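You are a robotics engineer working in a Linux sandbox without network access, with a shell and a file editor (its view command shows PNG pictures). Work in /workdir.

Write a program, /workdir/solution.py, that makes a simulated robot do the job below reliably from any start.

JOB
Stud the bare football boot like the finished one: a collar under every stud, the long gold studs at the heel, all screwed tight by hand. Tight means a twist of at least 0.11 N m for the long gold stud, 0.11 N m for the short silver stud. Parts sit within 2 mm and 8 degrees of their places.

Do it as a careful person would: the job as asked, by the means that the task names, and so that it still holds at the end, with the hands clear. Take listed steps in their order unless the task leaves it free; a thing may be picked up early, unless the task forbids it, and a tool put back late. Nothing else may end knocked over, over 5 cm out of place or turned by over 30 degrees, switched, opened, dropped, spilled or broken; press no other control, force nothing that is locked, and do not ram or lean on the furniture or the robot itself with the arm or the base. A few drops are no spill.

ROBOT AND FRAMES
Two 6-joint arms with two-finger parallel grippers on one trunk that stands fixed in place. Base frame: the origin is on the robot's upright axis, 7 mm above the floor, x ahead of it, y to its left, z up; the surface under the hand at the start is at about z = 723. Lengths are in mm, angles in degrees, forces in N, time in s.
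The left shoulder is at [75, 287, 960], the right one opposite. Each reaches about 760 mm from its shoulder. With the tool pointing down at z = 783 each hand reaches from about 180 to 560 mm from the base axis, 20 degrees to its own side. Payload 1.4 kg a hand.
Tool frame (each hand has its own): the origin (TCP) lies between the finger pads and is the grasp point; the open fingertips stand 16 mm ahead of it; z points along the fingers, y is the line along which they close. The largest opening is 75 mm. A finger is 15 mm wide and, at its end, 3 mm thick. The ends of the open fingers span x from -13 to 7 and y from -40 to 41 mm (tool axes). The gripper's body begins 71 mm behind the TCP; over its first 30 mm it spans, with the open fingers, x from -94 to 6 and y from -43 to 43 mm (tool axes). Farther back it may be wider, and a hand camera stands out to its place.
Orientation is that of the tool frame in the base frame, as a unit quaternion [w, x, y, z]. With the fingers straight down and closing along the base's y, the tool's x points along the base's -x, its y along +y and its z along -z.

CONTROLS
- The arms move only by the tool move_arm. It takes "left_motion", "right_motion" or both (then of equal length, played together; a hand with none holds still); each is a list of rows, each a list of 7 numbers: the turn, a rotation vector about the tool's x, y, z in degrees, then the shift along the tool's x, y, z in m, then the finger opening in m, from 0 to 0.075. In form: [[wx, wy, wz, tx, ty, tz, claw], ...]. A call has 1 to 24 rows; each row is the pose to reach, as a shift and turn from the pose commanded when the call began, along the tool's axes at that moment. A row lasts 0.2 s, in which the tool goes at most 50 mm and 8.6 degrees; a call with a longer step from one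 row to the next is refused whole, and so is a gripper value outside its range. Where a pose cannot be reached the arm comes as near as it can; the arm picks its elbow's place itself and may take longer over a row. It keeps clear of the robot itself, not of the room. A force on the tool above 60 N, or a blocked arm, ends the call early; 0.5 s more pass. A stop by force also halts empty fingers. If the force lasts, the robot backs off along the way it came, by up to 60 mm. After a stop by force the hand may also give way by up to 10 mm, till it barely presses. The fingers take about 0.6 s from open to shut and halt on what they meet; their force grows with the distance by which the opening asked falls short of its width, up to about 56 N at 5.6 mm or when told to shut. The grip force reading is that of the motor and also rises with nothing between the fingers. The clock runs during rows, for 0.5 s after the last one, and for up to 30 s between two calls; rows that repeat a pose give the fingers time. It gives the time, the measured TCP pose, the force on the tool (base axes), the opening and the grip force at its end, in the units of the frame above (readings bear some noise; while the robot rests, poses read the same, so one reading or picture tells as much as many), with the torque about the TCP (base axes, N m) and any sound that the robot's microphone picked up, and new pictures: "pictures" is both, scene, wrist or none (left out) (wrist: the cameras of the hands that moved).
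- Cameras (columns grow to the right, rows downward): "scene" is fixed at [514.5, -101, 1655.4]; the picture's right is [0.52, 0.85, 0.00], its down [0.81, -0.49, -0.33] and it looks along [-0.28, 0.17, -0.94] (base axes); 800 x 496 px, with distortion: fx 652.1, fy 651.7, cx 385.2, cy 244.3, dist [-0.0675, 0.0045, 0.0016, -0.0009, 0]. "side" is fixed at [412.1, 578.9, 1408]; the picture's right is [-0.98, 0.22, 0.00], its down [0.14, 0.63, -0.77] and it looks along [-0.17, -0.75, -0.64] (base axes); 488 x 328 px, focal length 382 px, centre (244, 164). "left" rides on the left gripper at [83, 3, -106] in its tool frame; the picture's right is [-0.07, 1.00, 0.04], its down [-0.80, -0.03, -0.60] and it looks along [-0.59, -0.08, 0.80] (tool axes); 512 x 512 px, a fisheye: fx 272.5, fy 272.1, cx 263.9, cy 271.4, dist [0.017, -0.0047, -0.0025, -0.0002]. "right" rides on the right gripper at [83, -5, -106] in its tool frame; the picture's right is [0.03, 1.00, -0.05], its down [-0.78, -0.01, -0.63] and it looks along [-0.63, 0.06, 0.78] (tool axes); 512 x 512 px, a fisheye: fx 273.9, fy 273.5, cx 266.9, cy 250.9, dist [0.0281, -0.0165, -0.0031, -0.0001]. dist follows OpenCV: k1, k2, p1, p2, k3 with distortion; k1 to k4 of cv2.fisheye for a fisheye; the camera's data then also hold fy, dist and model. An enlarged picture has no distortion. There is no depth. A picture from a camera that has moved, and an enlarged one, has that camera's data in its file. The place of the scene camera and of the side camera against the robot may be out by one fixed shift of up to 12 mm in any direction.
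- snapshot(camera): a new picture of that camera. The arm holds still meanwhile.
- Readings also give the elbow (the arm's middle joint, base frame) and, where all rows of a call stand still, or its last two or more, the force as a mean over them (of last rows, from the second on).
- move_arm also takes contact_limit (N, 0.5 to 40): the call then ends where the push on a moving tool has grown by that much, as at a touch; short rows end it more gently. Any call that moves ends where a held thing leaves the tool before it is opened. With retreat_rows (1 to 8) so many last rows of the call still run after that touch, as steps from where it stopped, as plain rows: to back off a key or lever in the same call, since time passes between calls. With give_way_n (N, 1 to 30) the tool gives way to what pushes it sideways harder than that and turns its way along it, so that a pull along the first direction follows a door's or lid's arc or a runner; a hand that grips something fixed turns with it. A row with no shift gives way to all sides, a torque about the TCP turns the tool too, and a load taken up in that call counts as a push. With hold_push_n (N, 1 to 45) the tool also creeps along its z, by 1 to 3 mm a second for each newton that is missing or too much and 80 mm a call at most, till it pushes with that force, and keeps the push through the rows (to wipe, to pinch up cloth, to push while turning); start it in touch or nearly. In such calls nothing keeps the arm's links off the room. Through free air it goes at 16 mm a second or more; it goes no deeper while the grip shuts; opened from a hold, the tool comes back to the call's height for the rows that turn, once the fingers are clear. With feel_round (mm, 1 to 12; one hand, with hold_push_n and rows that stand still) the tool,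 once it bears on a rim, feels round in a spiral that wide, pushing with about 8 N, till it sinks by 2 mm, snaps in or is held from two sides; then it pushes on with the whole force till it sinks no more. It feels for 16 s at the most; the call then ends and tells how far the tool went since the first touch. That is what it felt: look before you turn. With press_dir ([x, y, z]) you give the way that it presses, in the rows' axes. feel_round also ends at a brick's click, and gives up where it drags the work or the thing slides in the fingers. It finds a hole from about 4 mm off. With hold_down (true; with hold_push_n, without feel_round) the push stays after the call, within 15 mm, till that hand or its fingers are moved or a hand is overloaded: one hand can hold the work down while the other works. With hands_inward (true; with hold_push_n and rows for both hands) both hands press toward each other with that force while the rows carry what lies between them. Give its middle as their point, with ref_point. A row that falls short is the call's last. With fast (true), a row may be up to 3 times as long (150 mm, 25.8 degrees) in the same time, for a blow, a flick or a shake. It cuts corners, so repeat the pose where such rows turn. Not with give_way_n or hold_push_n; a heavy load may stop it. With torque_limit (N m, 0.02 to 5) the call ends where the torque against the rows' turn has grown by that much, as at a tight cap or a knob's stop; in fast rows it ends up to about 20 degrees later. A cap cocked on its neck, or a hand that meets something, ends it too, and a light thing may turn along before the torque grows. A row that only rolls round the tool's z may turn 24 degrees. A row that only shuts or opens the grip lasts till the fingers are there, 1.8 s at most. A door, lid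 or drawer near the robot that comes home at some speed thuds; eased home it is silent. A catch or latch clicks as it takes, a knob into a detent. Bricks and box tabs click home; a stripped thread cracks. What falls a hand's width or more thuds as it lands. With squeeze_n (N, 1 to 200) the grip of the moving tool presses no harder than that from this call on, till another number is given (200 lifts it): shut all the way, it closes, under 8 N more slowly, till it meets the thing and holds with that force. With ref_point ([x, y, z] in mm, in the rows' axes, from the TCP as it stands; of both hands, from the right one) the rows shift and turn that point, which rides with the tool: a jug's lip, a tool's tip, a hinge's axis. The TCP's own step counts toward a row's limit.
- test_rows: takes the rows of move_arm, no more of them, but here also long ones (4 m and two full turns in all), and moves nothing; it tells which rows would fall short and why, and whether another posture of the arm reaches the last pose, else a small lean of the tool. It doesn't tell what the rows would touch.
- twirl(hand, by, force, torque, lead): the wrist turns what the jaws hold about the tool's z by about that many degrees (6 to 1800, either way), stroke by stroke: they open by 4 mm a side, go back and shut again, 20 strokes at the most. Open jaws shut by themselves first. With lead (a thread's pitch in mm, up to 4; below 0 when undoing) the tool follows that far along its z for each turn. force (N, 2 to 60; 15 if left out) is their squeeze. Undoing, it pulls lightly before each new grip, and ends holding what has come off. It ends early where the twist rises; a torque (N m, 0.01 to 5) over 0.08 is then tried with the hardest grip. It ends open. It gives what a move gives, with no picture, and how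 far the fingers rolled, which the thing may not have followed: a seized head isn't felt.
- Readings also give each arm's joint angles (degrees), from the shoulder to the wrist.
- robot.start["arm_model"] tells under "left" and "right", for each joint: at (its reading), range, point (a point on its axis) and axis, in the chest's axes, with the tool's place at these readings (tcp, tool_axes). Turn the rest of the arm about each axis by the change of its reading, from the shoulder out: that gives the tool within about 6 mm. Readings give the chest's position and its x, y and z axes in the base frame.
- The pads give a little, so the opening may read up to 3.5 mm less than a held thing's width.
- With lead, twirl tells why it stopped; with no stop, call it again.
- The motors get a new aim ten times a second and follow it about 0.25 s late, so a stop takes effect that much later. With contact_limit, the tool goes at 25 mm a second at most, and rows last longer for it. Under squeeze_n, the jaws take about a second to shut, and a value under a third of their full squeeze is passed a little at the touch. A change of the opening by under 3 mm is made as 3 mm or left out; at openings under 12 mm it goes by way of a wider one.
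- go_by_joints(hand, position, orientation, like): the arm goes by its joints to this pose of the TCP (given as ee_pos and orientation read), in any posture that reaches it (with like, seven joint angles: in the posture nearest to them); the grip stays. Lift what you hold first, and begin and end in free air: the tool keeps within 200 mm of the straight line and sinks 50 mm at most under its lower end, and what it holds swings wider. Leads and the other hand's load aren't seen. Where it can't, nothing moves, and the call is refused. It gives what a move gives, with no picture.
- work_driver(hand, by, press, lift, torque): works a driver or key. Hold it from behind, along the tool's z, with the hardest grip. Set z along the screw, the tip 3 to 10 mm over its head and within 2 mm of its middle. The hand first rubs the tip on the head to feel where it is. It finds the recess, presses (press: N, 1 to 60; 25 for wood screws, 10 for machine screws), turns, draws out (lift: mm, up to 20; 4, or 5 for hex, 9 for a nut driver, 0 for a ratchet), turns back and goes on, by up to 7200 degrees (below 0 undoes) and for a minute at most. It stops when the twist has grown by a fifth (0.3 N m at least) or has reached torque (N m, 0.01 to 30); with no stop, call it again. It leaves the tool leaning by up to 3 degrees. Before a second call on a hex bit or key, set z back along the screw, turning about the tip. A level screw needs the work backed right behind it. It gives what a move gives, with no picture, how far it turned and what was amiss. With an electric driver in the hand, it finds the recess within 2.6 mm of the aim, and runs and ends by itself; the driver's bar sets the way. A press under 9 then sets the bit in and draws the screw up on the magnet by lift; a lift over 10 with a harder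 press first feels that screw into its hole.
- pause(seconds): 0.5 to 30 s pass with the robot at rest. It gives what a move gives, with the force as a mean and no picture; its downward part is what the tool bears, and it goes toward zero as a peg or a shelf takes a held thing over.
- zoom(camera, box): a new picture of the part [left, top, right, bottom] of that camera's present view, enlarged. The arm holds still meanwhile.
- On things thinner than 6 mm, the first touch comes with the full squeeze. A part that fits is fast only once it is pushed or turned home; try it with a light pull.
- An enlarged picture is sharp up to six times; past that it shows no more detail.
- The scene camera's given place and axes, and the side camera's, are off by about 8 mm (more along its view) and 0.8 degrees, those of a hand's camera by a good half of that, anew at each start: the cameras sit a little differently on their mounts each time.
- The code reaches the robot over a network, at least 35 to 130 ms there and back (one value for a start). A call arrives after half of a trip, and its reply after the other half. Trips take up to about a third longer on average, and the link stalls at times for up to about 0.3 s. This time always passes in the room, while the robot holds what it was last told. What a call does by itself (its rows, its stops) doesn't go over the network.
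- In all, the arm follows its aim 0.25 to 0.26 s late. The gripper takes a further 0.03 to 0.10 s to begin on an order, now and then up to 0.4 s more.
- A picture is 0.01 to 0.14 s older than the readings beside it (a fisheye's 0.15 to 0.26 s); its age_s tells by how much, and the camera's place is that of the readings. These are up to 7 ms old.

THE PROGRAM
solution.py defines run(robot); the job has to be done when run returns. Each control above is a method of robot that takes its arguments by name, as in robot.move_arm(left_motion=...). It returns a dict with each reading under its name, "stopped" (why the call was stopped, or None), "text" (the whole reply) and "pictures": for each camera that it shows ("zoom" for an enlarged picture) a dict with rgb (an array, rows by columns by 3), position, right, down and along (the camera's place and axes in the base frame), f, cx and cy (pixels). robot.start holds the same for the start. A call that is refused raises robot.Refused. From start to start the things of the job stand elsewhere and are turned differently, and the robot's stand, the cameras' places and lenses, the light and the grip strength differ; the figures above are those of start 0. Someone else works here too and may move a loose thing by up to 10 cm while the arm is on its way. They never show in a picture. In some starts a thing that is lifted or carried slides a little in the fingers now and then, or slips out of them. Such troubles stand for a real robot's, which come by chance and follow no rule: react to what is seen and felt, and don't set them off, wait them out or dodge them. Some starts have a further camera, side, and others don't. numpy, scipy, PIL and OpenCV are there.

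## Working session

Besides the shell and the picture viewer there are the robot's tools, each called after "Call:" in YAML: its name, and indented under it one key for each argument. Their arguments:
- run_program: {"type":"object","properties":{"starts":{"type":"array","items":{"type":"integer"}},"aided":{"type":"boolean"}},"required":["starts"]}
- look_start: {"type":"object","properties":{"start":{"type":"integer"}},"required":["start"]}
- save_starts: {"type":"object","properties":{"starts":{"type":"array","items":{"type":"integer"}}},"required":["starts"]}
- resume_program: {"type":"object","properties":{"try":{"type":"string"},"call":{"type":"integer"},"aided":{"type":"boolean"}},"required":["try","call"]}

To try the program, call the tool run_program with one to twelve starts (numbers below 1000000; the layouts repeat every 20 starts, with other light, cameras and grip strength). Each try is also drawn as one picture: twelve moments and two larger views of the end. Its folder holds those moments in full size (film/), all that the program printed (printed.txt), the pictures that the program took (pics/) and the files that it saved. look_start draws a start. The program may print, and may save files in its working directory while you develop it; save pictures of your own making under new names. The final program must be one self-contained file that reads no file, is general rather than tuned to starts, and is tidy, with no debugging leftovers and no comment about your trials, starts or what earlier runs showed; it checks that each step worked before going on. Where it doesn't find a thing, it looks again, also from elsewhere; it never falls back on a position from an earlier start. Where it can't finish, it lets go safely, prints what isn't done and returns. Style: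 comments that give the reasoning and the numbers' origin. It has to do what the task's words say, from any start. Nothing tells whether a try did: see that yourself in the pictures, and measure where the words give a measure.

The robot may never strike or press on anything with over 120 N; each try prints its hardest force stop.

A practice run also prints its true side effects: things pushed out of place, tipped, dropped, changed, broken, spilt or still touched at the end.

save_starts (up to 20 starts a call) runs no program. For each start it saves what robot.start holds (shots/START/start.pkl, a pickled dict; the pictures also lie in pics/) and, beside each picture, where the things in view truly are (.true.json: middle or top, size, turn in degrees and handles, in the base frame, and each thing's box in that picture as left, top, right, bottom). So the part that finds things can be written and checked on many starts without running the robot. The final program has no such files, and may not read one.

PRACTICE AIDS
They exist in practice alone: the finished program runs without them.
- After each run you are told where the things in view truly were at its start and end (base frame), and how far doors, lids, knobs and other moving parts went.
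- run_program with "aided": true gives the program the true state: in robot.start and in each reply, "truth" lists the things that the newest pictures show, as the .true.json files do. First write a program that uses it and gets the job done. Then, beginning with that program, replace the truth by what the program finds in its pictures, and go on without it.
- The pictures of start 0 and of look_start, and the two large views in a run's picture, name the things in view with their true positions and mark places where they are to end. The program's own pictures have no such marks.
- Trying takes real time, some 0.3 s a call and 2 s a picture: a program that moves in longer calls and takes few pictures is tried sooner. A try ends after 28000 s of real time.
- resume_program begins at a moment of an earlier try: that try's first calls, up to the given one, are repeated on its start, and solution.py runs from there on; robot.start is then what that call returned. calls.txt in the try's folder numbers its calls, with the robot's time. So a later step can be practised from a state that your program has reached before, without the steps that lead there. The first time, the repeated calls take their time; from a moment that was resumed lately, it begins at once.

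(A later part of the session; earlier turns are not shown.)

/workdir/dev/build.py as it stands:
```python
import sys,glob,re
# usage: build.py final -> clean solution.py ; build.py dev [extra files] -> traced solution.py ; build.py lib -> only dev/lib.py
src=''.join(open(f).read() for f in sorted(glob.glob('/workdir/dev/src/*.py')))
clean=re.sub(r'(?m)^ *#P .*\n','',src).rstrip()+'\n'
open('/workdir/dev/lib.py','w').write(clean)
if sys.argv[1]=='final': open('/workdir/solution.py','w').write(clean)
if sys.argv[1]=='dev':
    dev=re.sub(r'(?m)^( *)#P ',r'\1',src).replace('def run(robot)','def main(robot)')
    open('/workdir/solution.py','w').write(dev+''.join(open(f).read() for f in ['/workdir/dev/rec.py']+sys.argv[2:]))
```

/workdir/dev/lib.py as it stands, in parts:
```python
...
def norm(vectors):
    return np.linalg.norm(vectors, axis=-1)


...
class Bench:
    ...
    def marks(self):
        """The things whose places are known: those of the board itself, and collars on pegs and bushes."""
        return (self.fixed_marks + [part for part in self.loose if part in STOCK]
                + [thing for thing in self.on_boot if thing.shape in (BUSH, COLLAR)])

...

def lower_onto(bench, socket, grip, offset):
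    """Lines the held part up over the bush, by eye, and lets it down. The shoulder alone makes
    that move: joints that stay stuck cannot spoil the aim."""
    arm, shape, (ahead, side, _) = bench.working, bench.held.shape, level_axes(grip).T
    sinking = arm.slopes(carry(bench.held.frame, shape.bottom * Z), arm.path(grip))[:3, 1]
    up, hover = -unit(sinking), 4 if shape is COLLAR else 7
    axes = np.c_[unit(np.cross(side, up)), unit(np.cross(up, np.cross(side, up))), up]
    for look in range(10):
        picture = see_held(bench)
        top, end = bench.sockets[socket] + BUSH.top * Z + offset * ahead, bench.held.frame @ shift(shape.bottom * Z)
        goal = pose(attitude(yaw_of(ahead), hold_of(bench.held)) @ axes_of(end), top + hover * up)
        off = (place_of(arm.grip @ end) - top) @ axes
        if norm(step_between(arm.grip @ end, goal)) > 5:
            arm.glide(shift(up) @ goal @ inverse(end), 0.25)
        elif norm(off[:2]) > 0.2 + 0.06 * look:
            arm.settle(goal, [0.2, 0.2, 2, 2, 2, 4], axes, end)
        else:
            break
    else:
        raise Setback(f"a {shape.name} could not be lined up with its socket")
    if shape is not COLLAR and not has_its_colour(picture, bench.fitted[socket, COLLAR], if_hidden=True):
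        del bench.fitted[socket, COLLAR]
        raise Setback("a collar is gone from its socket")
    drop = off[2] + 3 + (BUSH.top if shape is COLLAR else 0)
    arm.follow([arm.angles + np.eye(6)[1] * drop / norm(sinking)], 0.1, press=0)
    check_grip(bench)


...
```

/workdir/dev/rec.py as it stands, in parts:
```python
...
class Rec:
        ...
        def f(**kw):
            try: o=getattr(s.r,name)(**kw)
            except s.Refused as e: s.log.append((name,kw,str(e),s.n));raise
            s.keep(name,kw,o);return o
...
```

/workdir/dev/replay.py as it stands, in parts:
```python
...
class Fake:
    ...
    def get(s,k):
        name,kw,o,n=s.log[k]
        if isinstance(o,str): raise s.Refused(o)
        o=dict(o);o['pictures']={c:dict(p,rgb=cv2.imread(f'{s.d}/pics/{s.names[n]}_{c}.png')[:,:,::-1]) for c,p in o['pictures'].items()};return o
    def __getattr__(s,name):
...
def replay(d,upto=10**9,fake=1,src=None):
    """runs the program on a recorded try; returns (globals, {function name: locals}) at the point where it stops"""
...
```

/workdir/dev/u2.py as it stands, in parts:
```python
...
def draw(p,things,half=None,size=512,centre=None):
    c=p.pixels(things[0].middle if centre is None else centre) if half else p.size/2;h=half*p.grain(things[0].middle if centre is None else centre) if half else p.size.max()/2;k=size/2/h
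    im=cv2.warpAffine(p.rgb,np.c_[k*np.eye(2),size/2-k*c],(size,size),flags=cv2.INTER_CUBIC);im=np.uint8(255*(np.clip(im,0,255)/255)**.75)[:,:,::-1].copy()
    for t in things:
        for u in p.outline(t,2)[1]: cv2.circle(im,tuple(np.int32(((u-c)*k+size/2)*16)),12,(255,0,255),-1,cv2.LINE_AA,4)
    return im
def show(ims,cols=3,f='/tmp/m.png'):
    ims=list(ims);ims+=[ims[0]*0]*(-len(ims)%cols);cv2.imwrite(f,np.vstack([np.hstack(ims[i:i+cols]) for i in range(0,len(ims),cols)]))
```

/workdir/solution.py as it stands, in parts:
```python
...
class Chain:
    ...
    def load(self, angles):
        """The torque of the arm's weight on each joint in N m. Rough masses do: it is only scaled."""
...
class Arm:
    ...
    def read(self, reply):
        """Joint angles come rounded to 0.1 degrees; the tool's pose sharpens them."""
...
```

```bash
cd /workdir && for d in runs/019*; do cp -n solution.py $d/; done; dev/tr 019_start35 0 200 "settle|views" | cut -c1-135 | head -90
```

```text
[5] STEP 0 collar time 4.80
[6] view [57. 6. 91. 42. 98. 9.] 37.34 33.57 12
[9] view [40. 28. 60. 68. 71. -39.] 35.56 33.74 14
[12] view [30. -8. 104. 76. 95. 27.] 8.31 5.76 16
[15] view [5. 22. 77. 60. 58. -52.] 3.07 1.75 14
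[18] view [40. -16. 132. 32. 91. .] 2.22 1.63 11
[21] view [47. 40. 54. 59. 81. -17.] 1.30 .89 10
[24] view [73. 33. 66. 77. 133. 80.] 1.85 1.38 12
[26] view [20. 47. 46. 72. 69. -50.] 1.32 1.00 12
[28] view [51. -12. 106. 49. 96. 6.] 1.04 .72 17
[30] SURVEY right 8 scale 99.27 board [473.29 72.87 734.02 -.07 .09 -3.15] eye [-6.39 2.12 -4.29 .18 -.06 .07] fr [.43 1.16 1.05 1.05 .
[46] found scene long gold stud [-49.91 -235.43 5.96] [-.47 -.88 -.01] 57.20
[46] found scene long gold stud [-128.04 -99.19 5.99] [.53 .85 -.] 53.15
[46] found scene short silver stud [-111.68 -163.92 6.06] [.08 -1. -.01] 49.70
[46] found scene short silver stud [-175.42 -33.72 -2.64] [-.83 .56 -.] 48.05
[46] found scene short silver stud [-118.26 -266.31 6.03] [-.98 -.18 -.01] 43.45
[46] found scene short silver stud [-82.74 -191.84 15.98] [-.03 -.04 1.] 25.40
[46] grasp right collar [-51.35 14.3 10.] cost .01 gap 33 yaw 50.00 tilt 42.00 True
[49] look 8 missing -2 [1.04 -.3 .18] boot [-.38 -.58 .02]
[50] examine collar 39.05 [-.18 -.18 -.46] [. . 1.] [.01 . 1.]
[52] look 8 missing 0 [-.6 .18 .47] boot [-.48 -.53 .06]
[56] look 7 missing 0 [-.23 .14 .16] boot [-.55 -.48 .08]
[63] closed 16.82 25.90 [-.12 -.33 1.15 -.21 -.11 .17]
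[65] bring 0 collar hold 41.91 run 9 corner [-.43 . 6.15]
[67] look 10 missing -6 [.41 -.88 .63] boot [-.18 -.32 -.14]
[68] held [26.45 9.26 22.48] [.9 .08 -.14 .3 .15] gap 16.82
[68] off [-3.12 -.96 37.29]
[70] look 10 missing -8 [-.26 .32 -.03] boot [-.12 -.13 -.13]
[71] held [25.95 8.84 6.8] [.12 -. -.02 . .02] gap 16.82
[71] off [-1.54 .13 4.95]
[75] look 9 missing -8 [-.33 .32 -.28] boot [-.04 -.31 -.05]
[76] held [23.75 7.86 20.19] [.04 .01 . .05 -.16] gap 16.72
[76] off [.09 .67 3.02]
[83] look 9 missing -8 [-.33 .6 -.11] boot [.06 -.38 -.01]
[84] held [24.1 7.27 20.49] [-.03 .02 .02 -.02 -.08] gap 16.72
[84] off [.07 .77 3.04]
[87] look 9 missing -8 [.31 -.19 .12] boot [.09 -.14 -.01]
[88] held [24.1 6.71 8.16] [.06 -.02 -.01 -.26 .24] gap 16.72
[88] off [.14 -.54 4.03]
[91] look 9 missing -8 [-.19 .43 .07] boot [.22 -.16 -.01]
[92] held [23.75 6.59 7.73] [-.06 -. -. -.13 .04] gap 16.72
[92] off [.05 .39 4.03]
[93] down [.14 .64 -.72]
[95] look 10 missing -8 [. -.01 -.36] boot [.35 .2 -.04]
[96] held [24.25 21.46 20.61] [-.21 .01 .03 .03 -.25] gap 16.72
[96] off [-3.18 .24 1.06]
[102] look 9 missing -8 [.43 -.2 .36] boot [.37 .33 .03]
[103] held [25.25 8.71 21.46] [.15 -.02 -.04 -.17 .23] gap 16.72
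[103] off [.12 -.46 4.01]
[105] look 9 missing -8 [.02 .01 .02] boot [.38 .31 .02]
[106] held [25.75 9.56 6.5] [-.25 . .04 .03 -.] gap 16.72
[106] off [-.11 -.08 4.07]
[107] down [-. -.6 -.66]
[109] look 10 missing -8 [-.28 .53 .07] boot [.35 .37 .03]
[110] held [22.75 20.61 19.34] [.15 .04 . .12 -.22] gap 16.72
[110] off [-.03 -.09 3.72]
[111] down [-.11 -.04 -.56]
[113] look 11 missing -8 [-.18 .16 -.08] boot [.27 .26 -.01]
[114] held [23.25 13.94 6.03] [.14 -.02 .01 .01 -.25] gap 16.72
[114] off [-4.19 -.2 3.87]
[129] look 10 missing -8 [-.17 -.19 .2] boot [.27 .43 .01]
[130] held [24.25 9.14 20.61] [.09 .02 -.02 -.15 .19] gap 16.72
[130] off [.04 -. 2.53]
[132] look 9 missing -8 [.14 -.07 -.09] boot [.23 .28 .02]
[133] held [23.75 7.86 20.19] [-.14 -.05 . -.18 .33] gap 16.72
[133] off [.7 -1.13 .02]
[144] look 9 missing -8 [.18 -.1 .01] boot [.22 .42 -.]
[145] held [23.75 8.12 20.19] [-.24 -.01 .03 -.11 .25] gap 16.72
[145] off [-.38 -.5 3.63]
[148] look 9 missing -8 [-.17 .2 -.03] boot [.39 .46 -.01]
[149] held [23.4 4.89 7.05] [-. .01 .01 .03 -.07] gap 16.72
[149] off [-.31 .23 3.76]
[150] down [-.32 .71 -.61]
[152] look 10 missing -8 [.09 -.01 .03] boot [.28 .39 -.03]
[153] held [25.75 9.26 21.89] [.05 . -.01 -.07 -.05] gap 16.72
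[153] off [1.87 .24 4.86]
[163] look 10 missing -8 [.27 -.18 .27] boot [.24 .63 -.01]
[164] held [23.75 9.14 20.19] [.08 -.01 -.01 .06 .02] gap 16.72
[164] off [.23 -.56 4.45]
[177] look 10 missing -8 [.01 -.09 -.09] boot [.21 .72 -.02]
[178] held [24.25 7.44 20.61] [-.13 -.02 -.01 -.1 .14] gap 16.72
[178] off [-.25 -.12 4.74]
[179] down [-.29 -.92 -.29]
[180] trouble a collar does not go over its bush
[180] SETBACK a collar does not go over its bush
[180] STEP 0 collar time 195.60
[198] found scene long gold stud [-49.89 -235.43 5.95] [-.47 -.88 -.01] 55.85
[198] found scene long gold stud [-128.02 -99.2 5.99] [.53 .85 -.] 52.65
[198] found scene short silver stud [-111.65 -163.92 6.06] [.08 -1. -.01] 49.70
[198] found scene short silver stud [-175.38 -33.73 -2.64] [-.83 .56 -.] 48.05
```

```bash
cd /workdir && cat dev/st.py && dev/py dev/st.py 018 | cut -c1-150; dev/py dev/st.py 019 | cut -c1-200; grep -n "def draw" -A8 dev/u2.py
```

```text
# per run: tries per placing, in-hand shift
import sys,re,glob,numpy as np
num=lambda s:[float(x) for x in re.findall(r'-?\d+\.?\d*(?:e-?\d+)?',s)]
for d in sorted(glob.glob(f'/workdir/runs/{sys.argv[1]}_*')):
    o=[];first=0
    for l in open(d+'/trace.txt'):
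        w=l.split()
        if w[1]=='bring': o.append([w[2]+w[3][0],0,0]);first=1
        if w[1]=='held' and first: o[-1][2]=num(l.split(']')[2])[0];first=0
        if w[1]=='down': o[-1][1]+=1
    print(d[-2:],' '.join('%s%d(%.1f)'%tuple(x) for x in o))
20 0c1(1.2) 3c1(0.6) 1c1(0.9) 2c1(0.6) 4c1(0.8) 5c1(0.5) 0l1(1.0) 3l1(0.9) 1s1(-0.2) 2s0(0.0) 2s1(-0.2) 4s1(0.8) 5s1(1.0)
21 0c3(1.9) 3c0(0.0) 3c0(0.0) 1c0(0.0)
22 0c1(0.5) 3c1(0.8) 1c1(0.6) 2c1(0.9) 4c1(1.1)
23 0c1(0.6) 1c2(0.7) 3c1(0.5) 2c1(2.0) 4c1(1.0) 5c1(0.7) 0l1(1.3) 1s1(-0.1) 3l1(1.0) 2s1(-0.4) 4s1(0.9) 5s1(0.8)
24 0c1(1.1) 1c1(1.9) 3c1(2.1) 2c1(1.9) 4c1(1.6)
25 0c1(0.8) 1c1(0.6) 2c1(0.8) 3c1(0.3) 4c1(0.5) 5c2(1.0) 5c1(0.2) 0l1(0.8) 1s1(0.5) 1s1(0.6) 2s5(0.3)
26 
27 
28 0c1(0.9) 1c1(0.9) 3c1(1.0) 2c1(1.2) 4c1(0.7) 5c1(1.2) 0l1(2.0) 1s1(0.5) 2s1(0.3)
29 0c1(0.8) 1c1(1.2) 2c2(1.2) 3c1(1.1) 5c1(1.6) 4c1(1.9) 0l1(0.8) 1s1(0.4) 2s1(-0.9) 3l1(1.6) 5s1(1.2) 4s0(0.1)
30 0c1(0.6) 1c1(0.6) 2c1(0.4) 3c1(0.9) 4c1(0.6) 5c1(1.2) 0l1(-0.6) 1s1(-0.6) 1s1(0.2) 1s1(0.3)
31 
32 0c5(1.4) 0c2(-0.1) 3c2(1.6) 1c5(1.2) 1c5(-0.1) 1c4(2.1) 2c2(2.7) 4c1(2.5) 4c3(3.3) 4c0(2.6) 4c1(-1.6)
34 0c1(1.0) 0c1(0.2) 3c1(1.4) 1c5(-5.0) 1c5(-0.1) 1c1(2.2) 2c1(0.8)
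35 0c5(0.9) 0c4(0.3) 3c2(1.2) 1c5(0.9) 1c2(-0.1) 2c5(0.9) 2c1(-0.2) 4c1(1.0) 5c1(0.8) 0l1(1.9) 3l1(1.3) 1s1(-0.3) 2s1(0.5) 4s1(0.4) 5s1(0.1)
37 0c5(0.7) 0c2(0.1) 3c1(0.6) 1c1(1.1) 2c1(0.3) 4c1(0.7) 5c2(0.6) 0l1(1.1) 3l1(0.7) 1s1(-0.2) 2s1(-0.6) 4s1(0.3) 5s1(0.5) 5s1(0.2) 5s0(-2.2) 5s0(-0.2)
16:def draw(p,things,half=None,size=512,centre=None):
17-    c=p.pixels(things[0].middle if centre is None else centre) if half else p.size/2;h=half*p.grain(things[0].middle if centre is None else centre) if half else p.size.max()/2;k=size/2/h
18-    im=cv2.warpAffine(p.rgb,np.c_[k*np.eye(2),size/2-k*c],(size,size),flags=cv2.INTER_CUBIC);im=np.uint8(255*(np.clip(im,0,255)/255)**.75)[:,:,::-1].copy()
19-    for t in things:
20-        for u in p.outline(t,2)[1]: cv2.circle(im,tuple(np.int32(((u-c)*k+size/2)*16)),12,(255,0,255),-1,cv2.LINE_AA,4)
21-    return im
22-def show(ims,cols=3,f='/tmp/m.png'):
23-    ims=list(ims);ims+=[ims[0]*0]*(-len(ims)%cols);cv2.imwrite(f,np.vstack([np.hstack(ims[i:i+cols]) for i in range(0,len(ims),cols)]))
```

```bash
cd /workdir && cat > /tmp/a6.py <<'EOF'
from replay import *
g,L=replay('/workdir/runs/019_start35',110);b=L['lower_onto']['bench'];p=L['lower_onto']['picture']
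im=draw(p,[b.carried]+b.bushes,22,640)
w=g['Picture'](Fake('/workdir/runs/019_start35').get(109)['pictures']['right']);w.frame=p.frame;w.screens=p.screens
show([im,draw(w,b.marks(),None,640)],2)
EOF
timeout 300 dev/py /tmp/a6.py; diff /tmp/src018/30_pictures.py dev/src/30_pictures.py; diff /tmp/src018/20_shapes.py dev/src/20_shapes.py; diff /tmp/src018/50_arm.py dev/src/50_arm.py
```

```text
73a74,75
>         # A thing of one plain tone shows no edge against another part of itself.
>         beyond = points if shape.tone is None else points + 2 * shape.radius * unit(points - eye)
75c77
<             keep &= ~solid.hides(eye, points, -0.05)
---
>             keep &= ~solid.hides(eye, beyond, -0.05)
85c85
<     return Shape("finger", [whole]), Shape("fingertip", [pad, back], DARK, 0.3)
---
>     return Shape("finger", [whole]), Shape("fingertip", [pad, back], DARK, 0.15)
117c117
<         for tool in self.chain.forward(np.array(aims)):
---
>         for tool in self.chain.forward(np.clip(aims, self.chain.low + 0.5, self.chain.high - 0.5)):
162,163c162
<         size = np.abs(step)
<         if size.max() > 0.9:
---
>         if np.abs(step).max() > 1.8:
166c165,166
<         before, self.sides = self.angles, np.where(size > 0, np.sign(step), self.sides)
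---
>         step = step / max(1, np.abs(step).max() / 0.9)
>         size, before, self.sides = np.abs(step), self.angles, np.where(step, np.sign(step), self.sides)
```

View /tmp/m.png

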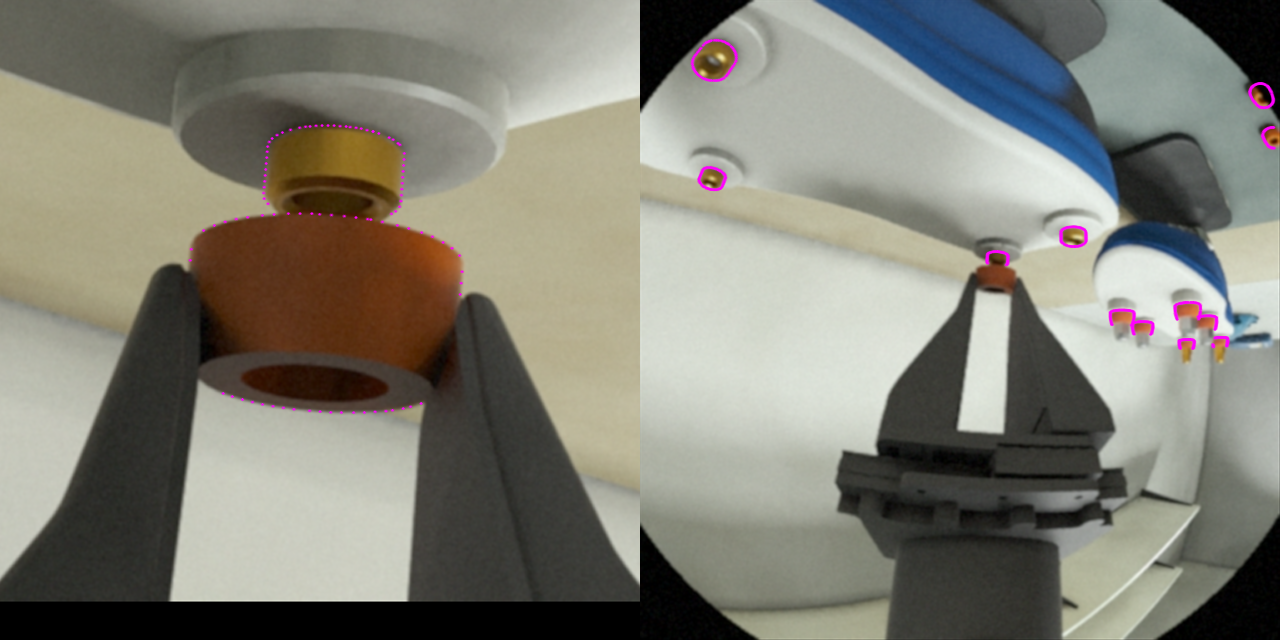

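```bash
cd /workdir && cat > dev/dn.py <<'EOF'
# collar descents: offset tried, last off, down, success
import sys,re,glob,numpy as np
num=lambda s:[float(x) for x in re.findall(r'-?\d+\.?\d*(?:e[-+]?\d+)?',s)]
for d in sorted(glob.glob(f'/workdir/runs/{sys.argv[1]}*')):
    o=[]
    for l in open(d+'/trace.txt'):
        w=l.split()
        if w[1]=='bring': c=w[3]=='collar';n=0;s=w[2]
        if w[1]=='off': off=num(l)[1:]
        if w[1]=='down' and c:
            v=num(l);o.append('%s%s%+.1f(%.1f %.1f>%.1f %.1f)%s'%('\n   ' if n==0 and len(sys.argv)>2 else '',s if n==0 else '',(0,.8,-.8,1.6,-1.6)[n],*off[:2],*v[1:3],'OK' if v[3]<-2 else ''));n+=1
    if o: print(d[-2:],' '.join(o).replace('0.','.'))
EOF
dev/py dev/dn.py 018; dev/py dev/dn.py 019 1
```

```text
20 0+.0(.3 -.1>-.1 -.2)OK 3+.0(-.1 .2>.0 .6)OK 1+.0(-.1 -.1>.1 -.3)OK 2+.0(.1 -.1>-.5 .1)OK 4+.0(-.0 .3>.2 .7)OK 5+.0(.1 .0>.3 .1)OK
21 0+.0(-.1 -.0>-.3 .2) +.8(.2 -.1>.1 -.4) -.8(-.1 .0>.9 -.1)OK
22 0+.0(.2 -.1>-.4 .5)OK 3+.0(.2 .0>.1 .2)OK 1+.0(.2 -.0>.2 -.3)OK 2+.0(-.2 -.1>-.2 -.2)OK 4+.0(.1 .1>-.1 .4)OK
23 0+.0(-.1 .0>.2 -.4)OK 1+.0(-.2 .1>-.2 -.0) +.8(-.2 .1>-.8 .5)OK 3+.0(.1 -.1>.1 .1)OK 2+.0(.1 .1>-.1 .2)OK 4+.0(.1 -.0>.2 .1)OK 5+.0(-.1 -.1>-.3 -.3)OK
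24 0+.0(-.1 .0>-.3 .0)OK 1+.0(-.2 .0>-.3 .3)OK 3+.0(.1 .1>-.0 .9)OK 2+.0(.1 -.0>-.2 .2)OK 4+.0(.0 -.3>.3 -1.1)OK
25 0+.0(.2 -.2>.0 -.1)OK 1+.0(-.1 .1>-.3 .1)OK 2+.0(-.1 .2>-.3 .5)OK 3+.0(.1 .1>-.3 .2)OK 4+.0(-.2 -.2>-.0 .2)OK 5+.0(-.2 .1>.9 .1) +.8(.1 -.1>2.0 -.3)OK 5+.0(.1 .3>-.3 .5)OK
28 0+.0(-.1 .0>.2 .1)OK 1+.0(.2 .2>.1 .0)OK 3+.0(.3 .1>.7 -.1)OK 2+.0(-.1 .1>-.3 .2)OK 4+.0(-.0 -.0>.4 .8)OK 5+.0(-.1 .1>.2 -.1)OK
29 0+.0(.1 .1>.3 -.1)OK 1+.0(.0 -.1>.5 -.0)OK 2+.0(-.2 .1>-.3 .1) +.8(.1 -.0>-.6 .0)OK 3+.0(-.1 .1>.3 -.2)OK 5+.0(.2 .3>.9 .2)OK 4+.0(.1 -.2>.7 -.5)OK
30 0+.0(-.3 -.0>-.2 .2)OK 1+.0(.0 -.1>-.4 .6)OK 2+.0(-.1 .1>-.2 .3)OK 3+.0(-.2 -.1>-.3 .2)OK 4+.0(.0 -.0>-.1 .0)OK 5+.0(.1 -.1>.1 -.1)OK
32 
   0+.0(.3 -.2>.1 -.7) +.8(-.0 .1>-.1 -.5) -.8(-.2 -.3>-.2 -.2) +1.6(.3 .1>.1 -.2) -1.6(.1 .1>.1 .0) 
   0+.0(.3 -.0>.2 -.7) +.8(.0 .1>-.5 -.3)OK 
   3+.0(-.1 .2>-.2 .6) +.8(.2 -.1>-.3 .0)OK 
   1+.0(.1 .0>.3 -.2) +.8(.3 -.1>.2 1.0) -.8(-.0 -.4>.0 -1.1) +1.6(-.0 .3>1.4 -.4) -1.6(.1 .3>.7 .4) 
   1+.0(.0 .1>-.5 .4) +.8(-.1 -.0>-2.2 -.6) -.8(.3 -.0>-.0 -.7) +1.6(-.1 .5>-.3 .5) -1.6(-.3 .0>-.2 -.1) 
   1+.0(.2 .6>.2 .8) +.8(.0 -.2>-.3 -.2) -.8(.1 -.2>-.0 -.1) +1.6(-.1 .0>.3 .5)OK 
   2+.0(-.1 -.2>-.2 -.5) +.8(-.0 -.1>-.5 -.4)OK 
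   4+.0(-.1 -.2>-.2 .6)OK 
   4+.0(.3 .5>.7 .2) +.8(.1 -.1>.5 -.4) -.8(.1 -.1>.2 -.5) 
   4+.0(.2 .4>1.7 .3)
34 
   0+.0(.3 -.1>.1 -.2)OK 
   0+.0(-.2 -.0>-.8 .5)OK 
   3+.0(.1 -.3>-.1 .2)OK 
   1+.0(.1 -.5>-.1 .2) +.8(.0 .0>-.2 .3) -.8(.2 -.3>1.1 -1.2) +1.6(.1 -.1>-.4 .3) -1.6(.1 -.4>1.8 -.4) 
   1+.0(.1 .4>-.0 .3) +.8(-.1 .1>-.3 -.3) -.8(.2 -.2>.2 .5) +1.6(.1 .2>.3 .6) -1.6(-.0 -.2>.0 -.1) 
   1+.0(-.0 .1>.2 .8)OK 
   2+.0(.1 -.1>.5 -.3)OK
35 
   0+.0(.1 .4>.1 .6) +.8(-.1 -.1>-.0 -.6) -.8(-.0 -.1>-.1 -.0) +1.6(-.3 .2>-.3 .7) -1.6(-.2 -.1>-.3 -.9) 
   0+.0(-.0 .1>.1 .2) +.8(-.2 -.3>-.3 -.5) -.8(-.1 .3>.1 .5) +1.6(-.2 -.1>-1.8 -.7)OK 
   3+.0(-.2 -.1>-.0 .4) +.8(-.2 -.3>-.5 -1.3)OK 
   1+.0(.2 .2>.2 -.1) +.8(.0 -.1>2.2 -.6) -.8(.1 .3>-.1 -.2) +1.6(-.2 -.0>-.3 -.3) -1.6(.0 -.3>1.1 -.6) 
   1+.0(-.2 .3>-.1 -.2) +.8(-.0 -.1>-.4 -1.0)OK 
   2+.0(.0 .3>.1 .5) +.8(-.1 -.3>.8 -.4) -.8(.1 -.3>1.5 -1.9) +1.6(-.1 -.0>-.2 .3) -1.6(.1 .1>1.1 .1) 
   2+.0(-.3 -.1>.5 .0)OK 
   4+.0(-.1 -.2>.4 -.1)OK 
   5+.0(-.0 -.0>.1 -.8)OK
37 
   0+.0(.0 -.1>-.2 -.7) +.8(.2 .0>.3 -.2) -.8(-.1 -.1>-.2 .2) +1.6(.0 .1>-.0 .2) -1.6(-.2 -.1>-.5 .3) 
   0+.0(-.0 .0>-.2 .4) +.8(.3 -.0>-.0 -.3)OK 
   3+.0(-.2 .0>-.5 .5)OK 
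   1+.0(-.2 .0>-.2 .9)OK 
   2+.0(-.1 -.1>-.6 .0)OK 
   4+.0(-.1 -.1>.1 .6)OK 
   5+.0(.0 .1>-.0 -.4) +.8(-.0 .1>-.2 -.4)OK
```

```bash
cd /workdir && cat > dev/se.py <<'EOF'
# settle statistics and look corrections while lining up
import sys,re,glob,numpy as np
num=lambda s:[float(x) for x in re.findall(r'-?\d+\.?\d*(?:e[-+]?\d+)?',s)]
for d in sorted(glob.glob(f'/workdir/runs/{sys.argv[1]}*')):
    L=[l for l in open(d+'/trace.txt') if l[0]=='['];n=[];c=[];z=[]
    for a,b,e in zip(L,L[1:],L[2:]):
        if a.split()[1]=='off' and b.split()[1]=='settle' and e.split()[1]=='look': n.append(int(b.split()[2]));c.append(np.linalg.norm(num(e.split('[')[2])[:2]))
        if b.split()[1]=='closed' and 'height' not in b: z.append(num(b.split('[')[2])[2])
    if n: print(d[-11:],len(n),'tries %.1f max%% %.2f corr %.2f'%(np.mean(n),np.mean(np.array(n)==13),np.median(c)),'pick z',np.round(z[:12],1))
EOF
dev/py dev/se.py 018; dev/py dev/se.py 019; dev/tr 019_start35 46 64 | cut -c1-120
```

```text
018_start20 23 tries 4.7 max% 0.04 corr 0.28 pick z [ 0.1  0.4  0.4  0.7 -0.4  0.6  0.2 -0.2 -0.   0.1 -0.1  0.6]
018_start21 4 tries 4.0 max% 0.00 corr 0.24 pick z [-0.3  0.4]
018_start22 7 tries 7.3 max% 0.14 corr 0.25 pick z [-0.2 -0.   0.  -0.3  0.5]
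018_start23 27 tries 4.3 max% 0.04 corr 0.28 pick z [ 0.2  0.   0.5  0.6  0.2 -0.3  0.2 -0.2  0.2  0.4 -0.1  0.4]
018_start24 8 tries 3.9 max% 0.00 corr 0.51 pick z [-0.4  0.1  0.1 -0.4 -0.9]
018_start25 27 tries 5.4 max% 0.15 corr 0.26 pick z [ 0.4 -0.   0.1  0.4 -0.2 -0.   0.5  1.2  1.1  0.7  0.5  1.1]
018_start28 12 tries 3.5 max% 0.00 corr 0.14 pick z [ 0.1 -0.3 -0.5  0.4 -0.2 -0.4 -0.  -0.4  0.2 -0.1  0.3 -0.1]
018_start29 23 tries 5.1 max% 0.09 corr 0.16 pick z [ 0.3 -0.3  0.   0.  -0.2 -0.4  0.3 -0.3 -0.  -0.   0.   0.3]
018_start30 10 tries 4.9 max% 0.00 corr 0.19 pick z [ 0.   0.8 -0.6  0.4 -0.7 -0.2  1.3  0.8  0.   0.4  0.7  0.5]
019_start32 115 tries 8.9 max% 0.43 corr 0.50 pick z [ 0.2 -0.4  0.4  0.5  0.4 -0.2  0.8  0.8]
019_start34 44 tries 7.2 max% 0.27 corr 0.35 pick z [ 0.1 -0.5 -0.3  0.6  0.1 -0.3]
019_start35 86 tries 6.6 max% 0.21 corr 0.36 pick z [ 1.2 -0.3  0.3 -0.5 -0.4  0.6  0.4  0.3  0.1  0.4  0.1 -0.2]
019_start37 40 tries 5.1 max% 0.10 corr 0.24 pick z [ 0.4  0.1 -0.1  0.3  0.5  0.5 -0.1  0.6  0.3  0.8  0.7  0.5]
[46] found scene long gold stud [-49.91 -235.43 5.96] [-.47 -.88 -.01] 57.20
[46] found scene long gold stud [-128.04 -99.19 5.99] [.53 .85 -.] 53.15
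[46] found scene short silver stud [-111.68 -163.92 6.06] [.08 -1. -.01] 49.70
[46] found scene short silver stud [-175.42 -33.72 -2.64] [-.83 .56 -.] 48.05
[46] found scene short silver stud [-118.26 -266.31 6.03] [-.98 -.18 -.01] 43.45
[46] found scene short silver stud [-82.74 -191.84 15.98] [-.03 -.04 1.] 25.40
[46] grasp right collar [-51.35 14.3 10.] cost .01 gap 33 yaw 50.00 tilt 42.00 True
[49] look 8 missing -2 [1.04 -.3 .18] boot [-.38 -.58 .02]
[50] examine collar 39.05 [-.18 -.18 -.46] [. . 1.] [.01 . 1.]
[52] look 8 missing 0 [-.6 .18 .47] boot [-.48 -.53 .06]
[54] settle 1 [.27 -.28 .22 .2 .02 -.31]
[56] look 7 missing 0 [-.23 .14 .16] boot [-.55 -.48 .08]
[57] settle 0 [-.04 .34 -.17 -.11 .02 .13]
[62] settle 4 [.46 .16 -.97 .28 -.11 -.13]
[63] closed 16.82 25.90 [-.12 -.33 1.15 -.21 -.11 .17]
```

```bash
cd /workdir && cat > dev/jg.py <<'EOF'
# replays a run and stores all jogs: jg.py RUN upto
from replay import *
def jogs(name,upto):
    d='/workdir/runs/'+name;g={};exec(compile(open(d+'/solution.py').read(),'sol','exec'),g);F=Fake(d,upto);old=g['Arm'].jog;J=[]
    def jog(a,step):
        b,s,k,f=a.angles,a.sides.copy(),a.kick.copy(),a.friction.copy();old(a,step);J.append(dict(k=F.k,hand=a.hand,step=step,got=a.angles-b,before=b,sides=s,kick=k,friction=f,gap=a.gap))
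    g['Arm'].jog=jog;g['print']=lambda *a:None
    try: g['run'](F)
    except Exception as e: pass
    pickle.dump(J,open(d+'/jogs.pkl','wb'));return J
if __name__=='__main__':
    from multiprocessing import Pool
    Pool(2).starmap(jogs,[(n,int(sys.argv[1])) for n in sys.argv[2:]],1)
EOF
time timeout 550 dev/py dev/jg.py 500 019_start35 019_start34 019_start32 018_start23
cat > /tmp/a7.py <<'EOF'
import pickle,numpy as np,sys
J=pickle.load(open(f'/workdir/runs/{sys.argv[1]}/jogs.pkl','rb'));f=lambda v:' '.join('%5.2f'%x if abs(x)>.004 else '    .' for x in v).replace('0.','.').replace(' .','  .').replace('-.',' -.').replace('     .','    .')
for j in J:
    if int(sys.argv[2])<=j['k']<=int(sys.argv[3]): print(j['k'],f(j['step']),'|',f(j['got']));l=j
print(l['before'].round(),'\n',l['kick'].round(2),'\n',l['friction'].round(2))
EOF
dev/py /tmp/a7.py 019_start35 114 146
```

```text
115     .   .81 -1.18     .     .   .24 |  -.10   .29  -.50   .11   .09   .11
116     .   .37  -.33  -.44     .  1.71 |  -.06   .26  -.01  -.57     .   .88
117     .     .  -.18     .     .  1.59 |  -.01   .03  -.77   .02  -.02   .91
118     .   .13   .34   .19     .   .64 |   .01   .48   .08   .46   .01   .78
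119     .  -.24     .     .     .  -.24 |  -.01   .06  -.16   .23     .  -.34
120     .  -.19  -.09     .     .   .21 |  -.34   .09 -2.03   .37  -.10   .04
121     .  -.11  1.57     .     .  3.97 |  -.09  -.11  1.31   .22     .  3.90
122     .   .13     .     .  -.36     . |   .02   .06  -.02  -.02  -.50   .01
123     .   .08     .     .     .  -.81 |   .12   .23   .11     .     .  -.75
124     .  -.21     .     .     . -1.40 |  -.11  -.50     .   .01  -.10  -.81
125     .   .32     .     .     .   .33 |   .01  -.09   .30  -.10   .01   .36
126     .   .37  -.25     .     .     . |  -.02   .12  -.06   .13  -.00     .
127     .   .17     .  -.30     .   .20 |   .01  -.01   .10  -.38   .01   .31
128     .   .14     .     .     .  -.13 |   .03   .42  -.20   .10  -.02  -.26
134     .  -.45     .   .19     .  1.26 |   .01  -.59   .01   .09   .09   .75
135     .   .11   .08     .     .   .73 |   .03   .34   .38     .     .   .83
136     .  -.26  -.27     .     .  -.43 |  -.13   .05  -.88     .   .01  -.58
137     .  -.18   .33   .26     .  1.65 |   .02   .09  -.10   .60  -.01   .66
138     .  -.12   .08     .     .   .78 |   .08  -.09   .10     .  -.00   .81
139     .     .     .     .     . -1.02 |   .02   .01   .00   .01     .  -.87
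140     .     .     .     .     .  -.42 |   .01  -.03   .07  -.03  -.00  -.48
141     .     .  -.08     .     .  -.12 |  -.04   .02  -.07   .03   .02  -.11
142     .     .     .     .     .   .55 |   .07   .02  -.01  -.02   .01   .57
143     .     .     .     .     .  -.75 |  -.02  -.02   .01   .02  -.00  -.77
146     .     .  -.10     .     .   .56 |  -.02  -.01     .     .  -.02   .76
[31. 47. 62. 32. 89. -1.] 
 [[0.9  2.8  1.83 1.08 0.8  0.7 ]
 [0.9  2.43 1.58 0.84 1.01 1.2 ]] 
 [[0.47 1.37 1.28 1.16 1.   0.79]
 [0.42 1.15 1.02 1.05 0.93 0.79]]
real	2m33.919s
user	4m40.794s
sys	0m1.942s
```

```bash
cd /workdir && cat > /tmp/a8.py <<'EOF'
import pickle,numpy as np,sys
np.set_printoptions(precision=2,suppress=True,linewidth=170)
for n in sys.argv[1:]:
    J=[j for j in pickle.load(open(f'/workdir/runs/{n}/jogs.pkl','rb')) if np.abs(j['step']).max()<=.9]
    S=np.array([j['step'] for j in J]);G=np.array([j['got'] for j in J]);m=S!=0
    print(n,len(J),'posture',np.median([j['before'] for j in J],0).round())
    print('  rms moving',np.sqrt(((G-S)**2*m).sum(0)/m.sum(0)),' still',np.sqrt((G**2*~m).sum(0)/(~m).sum(0)))
    for j in J[20::max(1,len(J)//3)]: print('  ',j['k'],j['kick'][0],j['kick'][1])
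    print('   fr',j['friction'][0],j['friction'][1])
EOF
dev/py /tmp/a8.py 019_start35 019_start34 019_start32 018_start23; grep -h SURVEY runs/01[89]*/trace.txt | sed -E 's/.*SURVEY//; s/scale.*board \[ *([0-9]+).*fr/\1/' | tr -s ' '
```

```text
019_start35 209 posture [31. 46. 65. 30. 89. -1.]
  rms moving [ nan 0.18 0.43 0.16 0.1  0.1 ]  still [0.05 0.03 0.06 0.06 0.04 0.01]
   98 [0.9  2.47 2.1  1.17 0.96 0.97] [0.9  2.41 1.3  1.52 1.01 1.03]
   258 [0.9  2.7  2.04 0.84 0.8  1.05] [0.9  2.33 1.03 1.67 1.01 1.04]
   397 [0.9  2.72 1.85 1.66 0.82 1.01] [0.9  2.41 1.47 1.61 1.01 1.2 ]
   fr [0.49 1.42 1.69 1.1  0.95 0.73] [0.38 1.45 0.98 1.35 0.93 0.79]
019_start34 141 posture [ 20.  20. 106.  12.  98.  12.]
  rms moving [ nan 0.15 0.22 0.16 0.19 0.09]  still [0.06 0.02 0.03 0.03 0.04 0.03]
   107 [0.9  1.9  1.7  1.21 0.76 0.82] [0.9  1.86 1.3  1.37 0.76 1.05]
   379 [0.9  2.5  1.7  1.31 0.55 1.17] [0.9  1.93 1.3  1.46 0.63 1.01]
   459 [0.9  2.43 1.92 1.   0.55 1.06] [0.9  1.86 1.3  1.03 0.63 0.71]
   fr [0.37 1.72 1.16 1.2  0.78 0.82] [0.34 1.23 0.84 1.01 0.69 0.74]
019_start32 200 posture [18. 37. 77. 23. 98.  5.]
  rms moving [ nan 0.22 0.44 0.19 0.24 0.09]  still [0.05 0.01 0.03 0.02 0.04 0.04]
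   124 [0.9  1.8  1.92 1.62 1.1  1.06] [0.9  2.21 1.3  1.38 0.78 1.03]
   226 [0.9  2.76 2.03 1.62 1.1  1.17] [0.9  2.57 1.3  1.34 0.78 0.95]
   357 [0.9  2.73 2.03 1.7  1.1  1.07] [0.9  2.24 1.6  2.18 0.78 0.9 ]
   fr [0.34 1.09 1.53 0.91 0.73 0.69] [0.44 1.36 0.47 1.23 0.73 0.7 ]
018_start23 106 posture [  9.  19. 113.   6.  91.   5.]
  rms moving [0.25 0.17 0.31 0.2  0.12 0.1 ]  still [0.04 0.01 0.02 0.02 0.05 0.04]
   119 [0.9  1.9  1.58 1.6  0.96 0.95] [0.9  1.61 1.3  1.37 1.1  0.91]
   213 [0.9  1.93 1.58 1.8  0.93 0.79] [0.9  1.97 1.3  1.72 0.86 1.04]
   358 [0.9  1.9  1.58 1.01 0.91 0.92] [0.9  1.62 1.3  1.78 0.77 0.85]
   fr [0.36 1.19 1.22 1.21 0.78 0.76] [0.45 1.21 0.65 1.06 0.76 0.82]
 right 7 422 [0.46 1.21 1.07 1.14 0.96 0.82]
 right 8 383 [0.48 1.28 1.05 1.12 0.86 0.81]
 right 7 390 [0.41 1.16 1.07 1.01 0.85 0.7 ]
 right 7 457 [0.45 1.18 1.02 1.05 0.89 0.81]
 right 9 469 [0.39 1.15 1. 0.92 1.24 0.96]
 left 15 470 [0.46 1.23 0.93 1.08 0.99 0.9 ]
 right 11 474 [0.47 1.13 1. 1.01 1.01 0.8 ]
 right 8 549 [0.49 1.29 1.09 1.07 1.07 0.91]
 right 11 447 [0.48 1.22 1.05 1.09 1.03 0.96]
 right 7 401 [0.5 1.19 1.01 1.08 1.02 0.91]
 left 8 403 [0.46 1.12 1.17 1.09 1.03 0.94]
 right 7 399 [0.48 1.12 1.05 1.01 1.04 0.84]
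 right 7 462 [0.4 1.41 0.89 0.86 1.12 1. ]
 right 8 402 [0.44 1.25 1.08 1.04 1.02 0.86]
 right 7 499 [0.48 1.25 0.97 1.05 0.98 0.8 ]
 left 7 499 [0.43 1.17 1.09 0.94 0.88 0.77]
 right 7 405 [0.42 1.25 1.04 1.07 0.85 0.77]
 right 8 473 [0.43 1.16 1.05 1.05 0.96 0.8 ]
 left 8 465 [0.39 1.23 1. 0.97 1.01 0.76]
 right 7 392 [0.46 1.1 0.89 0.98 1. 0.8 ]
 left 7 391 [0.49 1.23 1.1 0.93 1.05 0.78]/tmp/a8.py:7: RuntimeWarning: invalid value encountered in divide
  print('  rms moving',np.sqrt(((G-S)**2*m).sum(0)/m.sum(0)),' still',np.sqrt((G**2*~m).sum(0)/(~m).sum(0)))
```

```bash
cd /workdir && cat > dev/fr.py <<'EOF'
import sys,re,glob,numpy as np
num=lambda s:[float(x) for x in re.findall(r'-?\d+\.?\d*(?:e[-+]?\d+)?',s)]
for d in sorted(glob.glob(f'/workdir/runs/{sys.argv[1]}*')):
    o=[];h=[];s2=[]
    for l in open(d+'/trace.txt'):
        w=l.split()
        if w[1]=='bring': s=w[2];hold=num(l)[2]
        if w[1]=='fitted' and w[2]=='collar': o.append('%s:%.1f'%(s,num(l.split('free')[1])[0]))
        if w[1]=='fitted' and w[2]!='collar': s2.append(num(l.split('free')[1])[0])
        if w[1]=='SURVEY': h.append(w[5])
    if o: print(d[-11:],h,' '.join(o),'studs',np.round(np.median(s2),1) if s2 else '')
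EOF
dev/py dev/fr.py 018; dev/py dev/fr.py 019
```

```text
018_start20 ['101.72'] 0:-1.8 3:-0.0 1:-1.1 2:-0.5 4:-0.7 5:-0.9 0:-0.7 3:-0.4 1:-0.1 2:-1.0 4:2.1 5:1.3 studs 0.3
018_start21 ['97.48'] 0:-0.2 studs 
018_start22 ['100.86'] 0:-1.7 3:-0.9 1:-0.7 2:-0.1 4:-0.9 studs 
018_start23 ['99.27'] 0:-1.6 1:0.0 3:-1.2 2:0.5 4:0.3 5:-0.1 0:-0.2 1:0.4 3:-0.7 2:-0.1 4:0.8 5:1.4 studs -0.2
018_start24 ['96.50', '96.50'] 0:-2.1 1:-1.3 3:-1.9 2:-1.4 4:-1.1 studs 
018_start25 ['99.38'] 0:-1.5 1:0.2 2:0.2 3:-2.1 4:0.3 5:-0.2 5:0.2 0:-0.4 1:-0.2 1:-2.0 2:-3.1 2:-2.8 2:-2.0 2:-0.5 2:-0.9 studs -0.2
018_start28 ['101.01', '101.01'] 0:-1.6 1:-1.5 3:-1.2 2:-0.8 4:-0.6 5:-0.8 0:-0.4 1:-0.1 2:-1.0 studs 0.0
018_start29 ['101.53'] 0:-1.9 1:-0.6 2:-1.6 3:-2.1 5:-2.5 4:0.5 0:-0.5 1:0.6 2:-1.9 3:-0.9 5:-0.1 4:-0.4 studs 0.6
018_start30 ['96.60'] 0:-0.1 1:-0.5 2:0.2 3:-0.2 4:0.3 5:0.1 0:-0.0 1:0.0 1:-1.1 1:0.4 1:0.0 studs -1.6
019_start32 ['100.16', '100.16'] 0:-0.2 3:1.2 1:-0.6 2:-0.2 4:-1.9 studs 
019_start34 ['97.19'] 0:-1.1 0:-1.2 3:-1.2 1:-2.1 2:0.1 studs 
019_start35 ['99.27', '99.27'] 0:-1.1 3:-0.9 1:0.6 2:-0.4 4:-2.1 5:-1.6 studs -0.3
019_start37 ['98.98', '98.98'] 0:-0.4 3:-0.4 1:-2.4 2:-0.0 4:-0.7 5:-0.8 studs -0.0
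```

```bash
cd /workdir && cat > dev/stop.py <<'EOF'
_P=P
def P(*a):
    _P(*a)
    if len(REC.log)>330 or (a[0]=='STEP' and a[2]!='collar'): raise RuntimeError('too many')
EOF
python3 dev/build.py dev dev/stop.py; cat dev/resume.py dev/state.py | cut -c1-200 | head -40; sed -n 1,15p dev/u2.py
```

```text
# dev/py dev/resume.py RUN CALL -> dev/state.py (bench state after that call), then: python3 dev/build.py dev dev/state.py
from replay import *
import base64
d='/workdir/runs/'+sys.argv[1];k=int(sys.argv[2]);t=time.time()
g,L=replay(d,k);b=L['main']['bench']
th=lambda t:t and (t.shape.name,t.frame,t in g['STOCK'])
S=dict(values=b.calibration.values,spread=b.calibration.spread,loose=[th(t) for t in b.loose],fitted=[(s,th(t)) for (s,_),t in b.fitted.items()],twists=b.twists,held=th(b.held),working=b.working.hand,
  arms={h:{n:v for n,v in vars(a).items() if n not in('robot','calibration','chain','reply')} for h,a in b.arms.items()})
st=dict(b.robot.start);st['pictures']={c:dict(p,rgb=np.zeros_like(p['rgb'])) for c,p in st['pictures'].items()};S['start']=st
import zlib
open('/workdir/dev/state.py','w').write('import base64,zlib\nSTATE=pickle.loads(zlib.decompress(base64.b64decode(%r)))\n'%base64.b64encode(zlib.compress(pickle.dumps(S)))+'''
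_init=Bench.__init__
def _restore(b,robot):
    S=STATE;robot.start=S['start'];_init(b,robot);c=b.calibration;c.values,c.spread,c.lessons=S['values'].copy(),S['spread'].copy(),None
    sh={s.name:s for s in NEEDED};th=lambda t:t and (min(STOCK,key=lambda s:norm(place_of(s.frame)-place_of(t[1]))) if t[2] else Thing(sh[t[0]],t[1]))
    b.loose=[th(t) for t in S['loose']];b.fitted={(s,sh[t[0]]):th(t) for s,t in S['fitted']};b.twists=dict(S['twists']);b.held=th(S['held']);b.working=b.arms[S['working']];b.surveyed=[b.arms[h] for h 
    for h,a in b.arms.items(): vars(a).update(S['arms'][h])
    for s in range(6):
        if (s,COLLAR) in b.fitted: b.fitted[s,COLLAR]=SEATED_COLLARS[s]
Bench.__init__=_restore;Bench.begin=lambda b:None
_stock=take_stock
def take_stock(b):
    global take_stock
    take_stock=_stock
''')
print('ok',time.time()-t,g['TRACE'][-1])
import base64,zlib
STATE=pickle.loads(zlib.decompress(base64.b64decode(b'eJzs3XVcVlm78HHEwA5sRcUuFGxU2Os2BkxERexCQEBABFQQE1uxUbE7x8EYO/bG7kbFzrFzdOx4EbyYOfM8z7zP+x7P4XzO/L5/KLG573Wvvfbaq/a6hqabnnuPWZJB0eWiMvTr7t/XKyQ6Kl

_init=Bench.__init__
def _restore(b,robot):
    S=STATE;robot.start=S['start'];_init(b,robot);c=b.calibration;c.values,c.spread,c.lessons=S['values'].copy(),S['spread'].copy(),None
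    sh={s.name:s for s in NEEDED};th=lambda t:t and (min(STOCK,key=lambda s:norm(place_of(s.frame)-place_of(t[1]))) if t[2] else Thing(sh[t[0]],t[1]))
    b.loose=[th(t) for t in S['loose']];b.fitted={(s,sh[t[0]]):th(t) for s,t in S['fitted']};b.twists=dict(S['twists']);b.held=th(S['held']);b.working=b.arms[S['working']];b.surveyed=[b.arms[h] for h 
    for h,a in b.arms.items(): vars(a).update(S['arms'][h])
    for s in range(6):
        if (s,COLLAR) in b.fitted: b.fitted[s,COLLAR]=SEATED_COLLARS[s]
Bench.__init__=_restore;Bench.begin=lambda b:None
_stock=take_stock
def take_stock(b):
from lib import *
import pickle,json,glob,time,sys,os
np.set_printoptions(precision=2,suppress=True,linewidth=170)
def data(f):
    p=json.load(open(f[:-4]+'.json'));p['rgb']=cv2.imread(f)[:,:,::-1].copy();return p
def start(s): return pickle.load(open(f'/workdir/shots/{s}/start.pkl','rb'))
def truth(s):
    T={}
    for f in glob.glob(f'/workdir/shots/{s%20}/pics/*.true.json'):
        for t in json.load(open(f))['things']: T[(t['name'],tuple(t['centre']))]=t
    return list(T.values())
def board(s):
    T=truth(s);g=lambda n:[t for t in T if t['name'].startswith(n)]
    b=g('boot work')[0];d=np.array(g('finished')[0]['centre'])-g('bare')[0]['centre']
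    return np.array([*b['centre'][:2],g('bare')[0]['foot_top_z'][0],0,0,np.degrees(np.arctan2(d[1],d[0]))-90]),b['size'][0]/620
```

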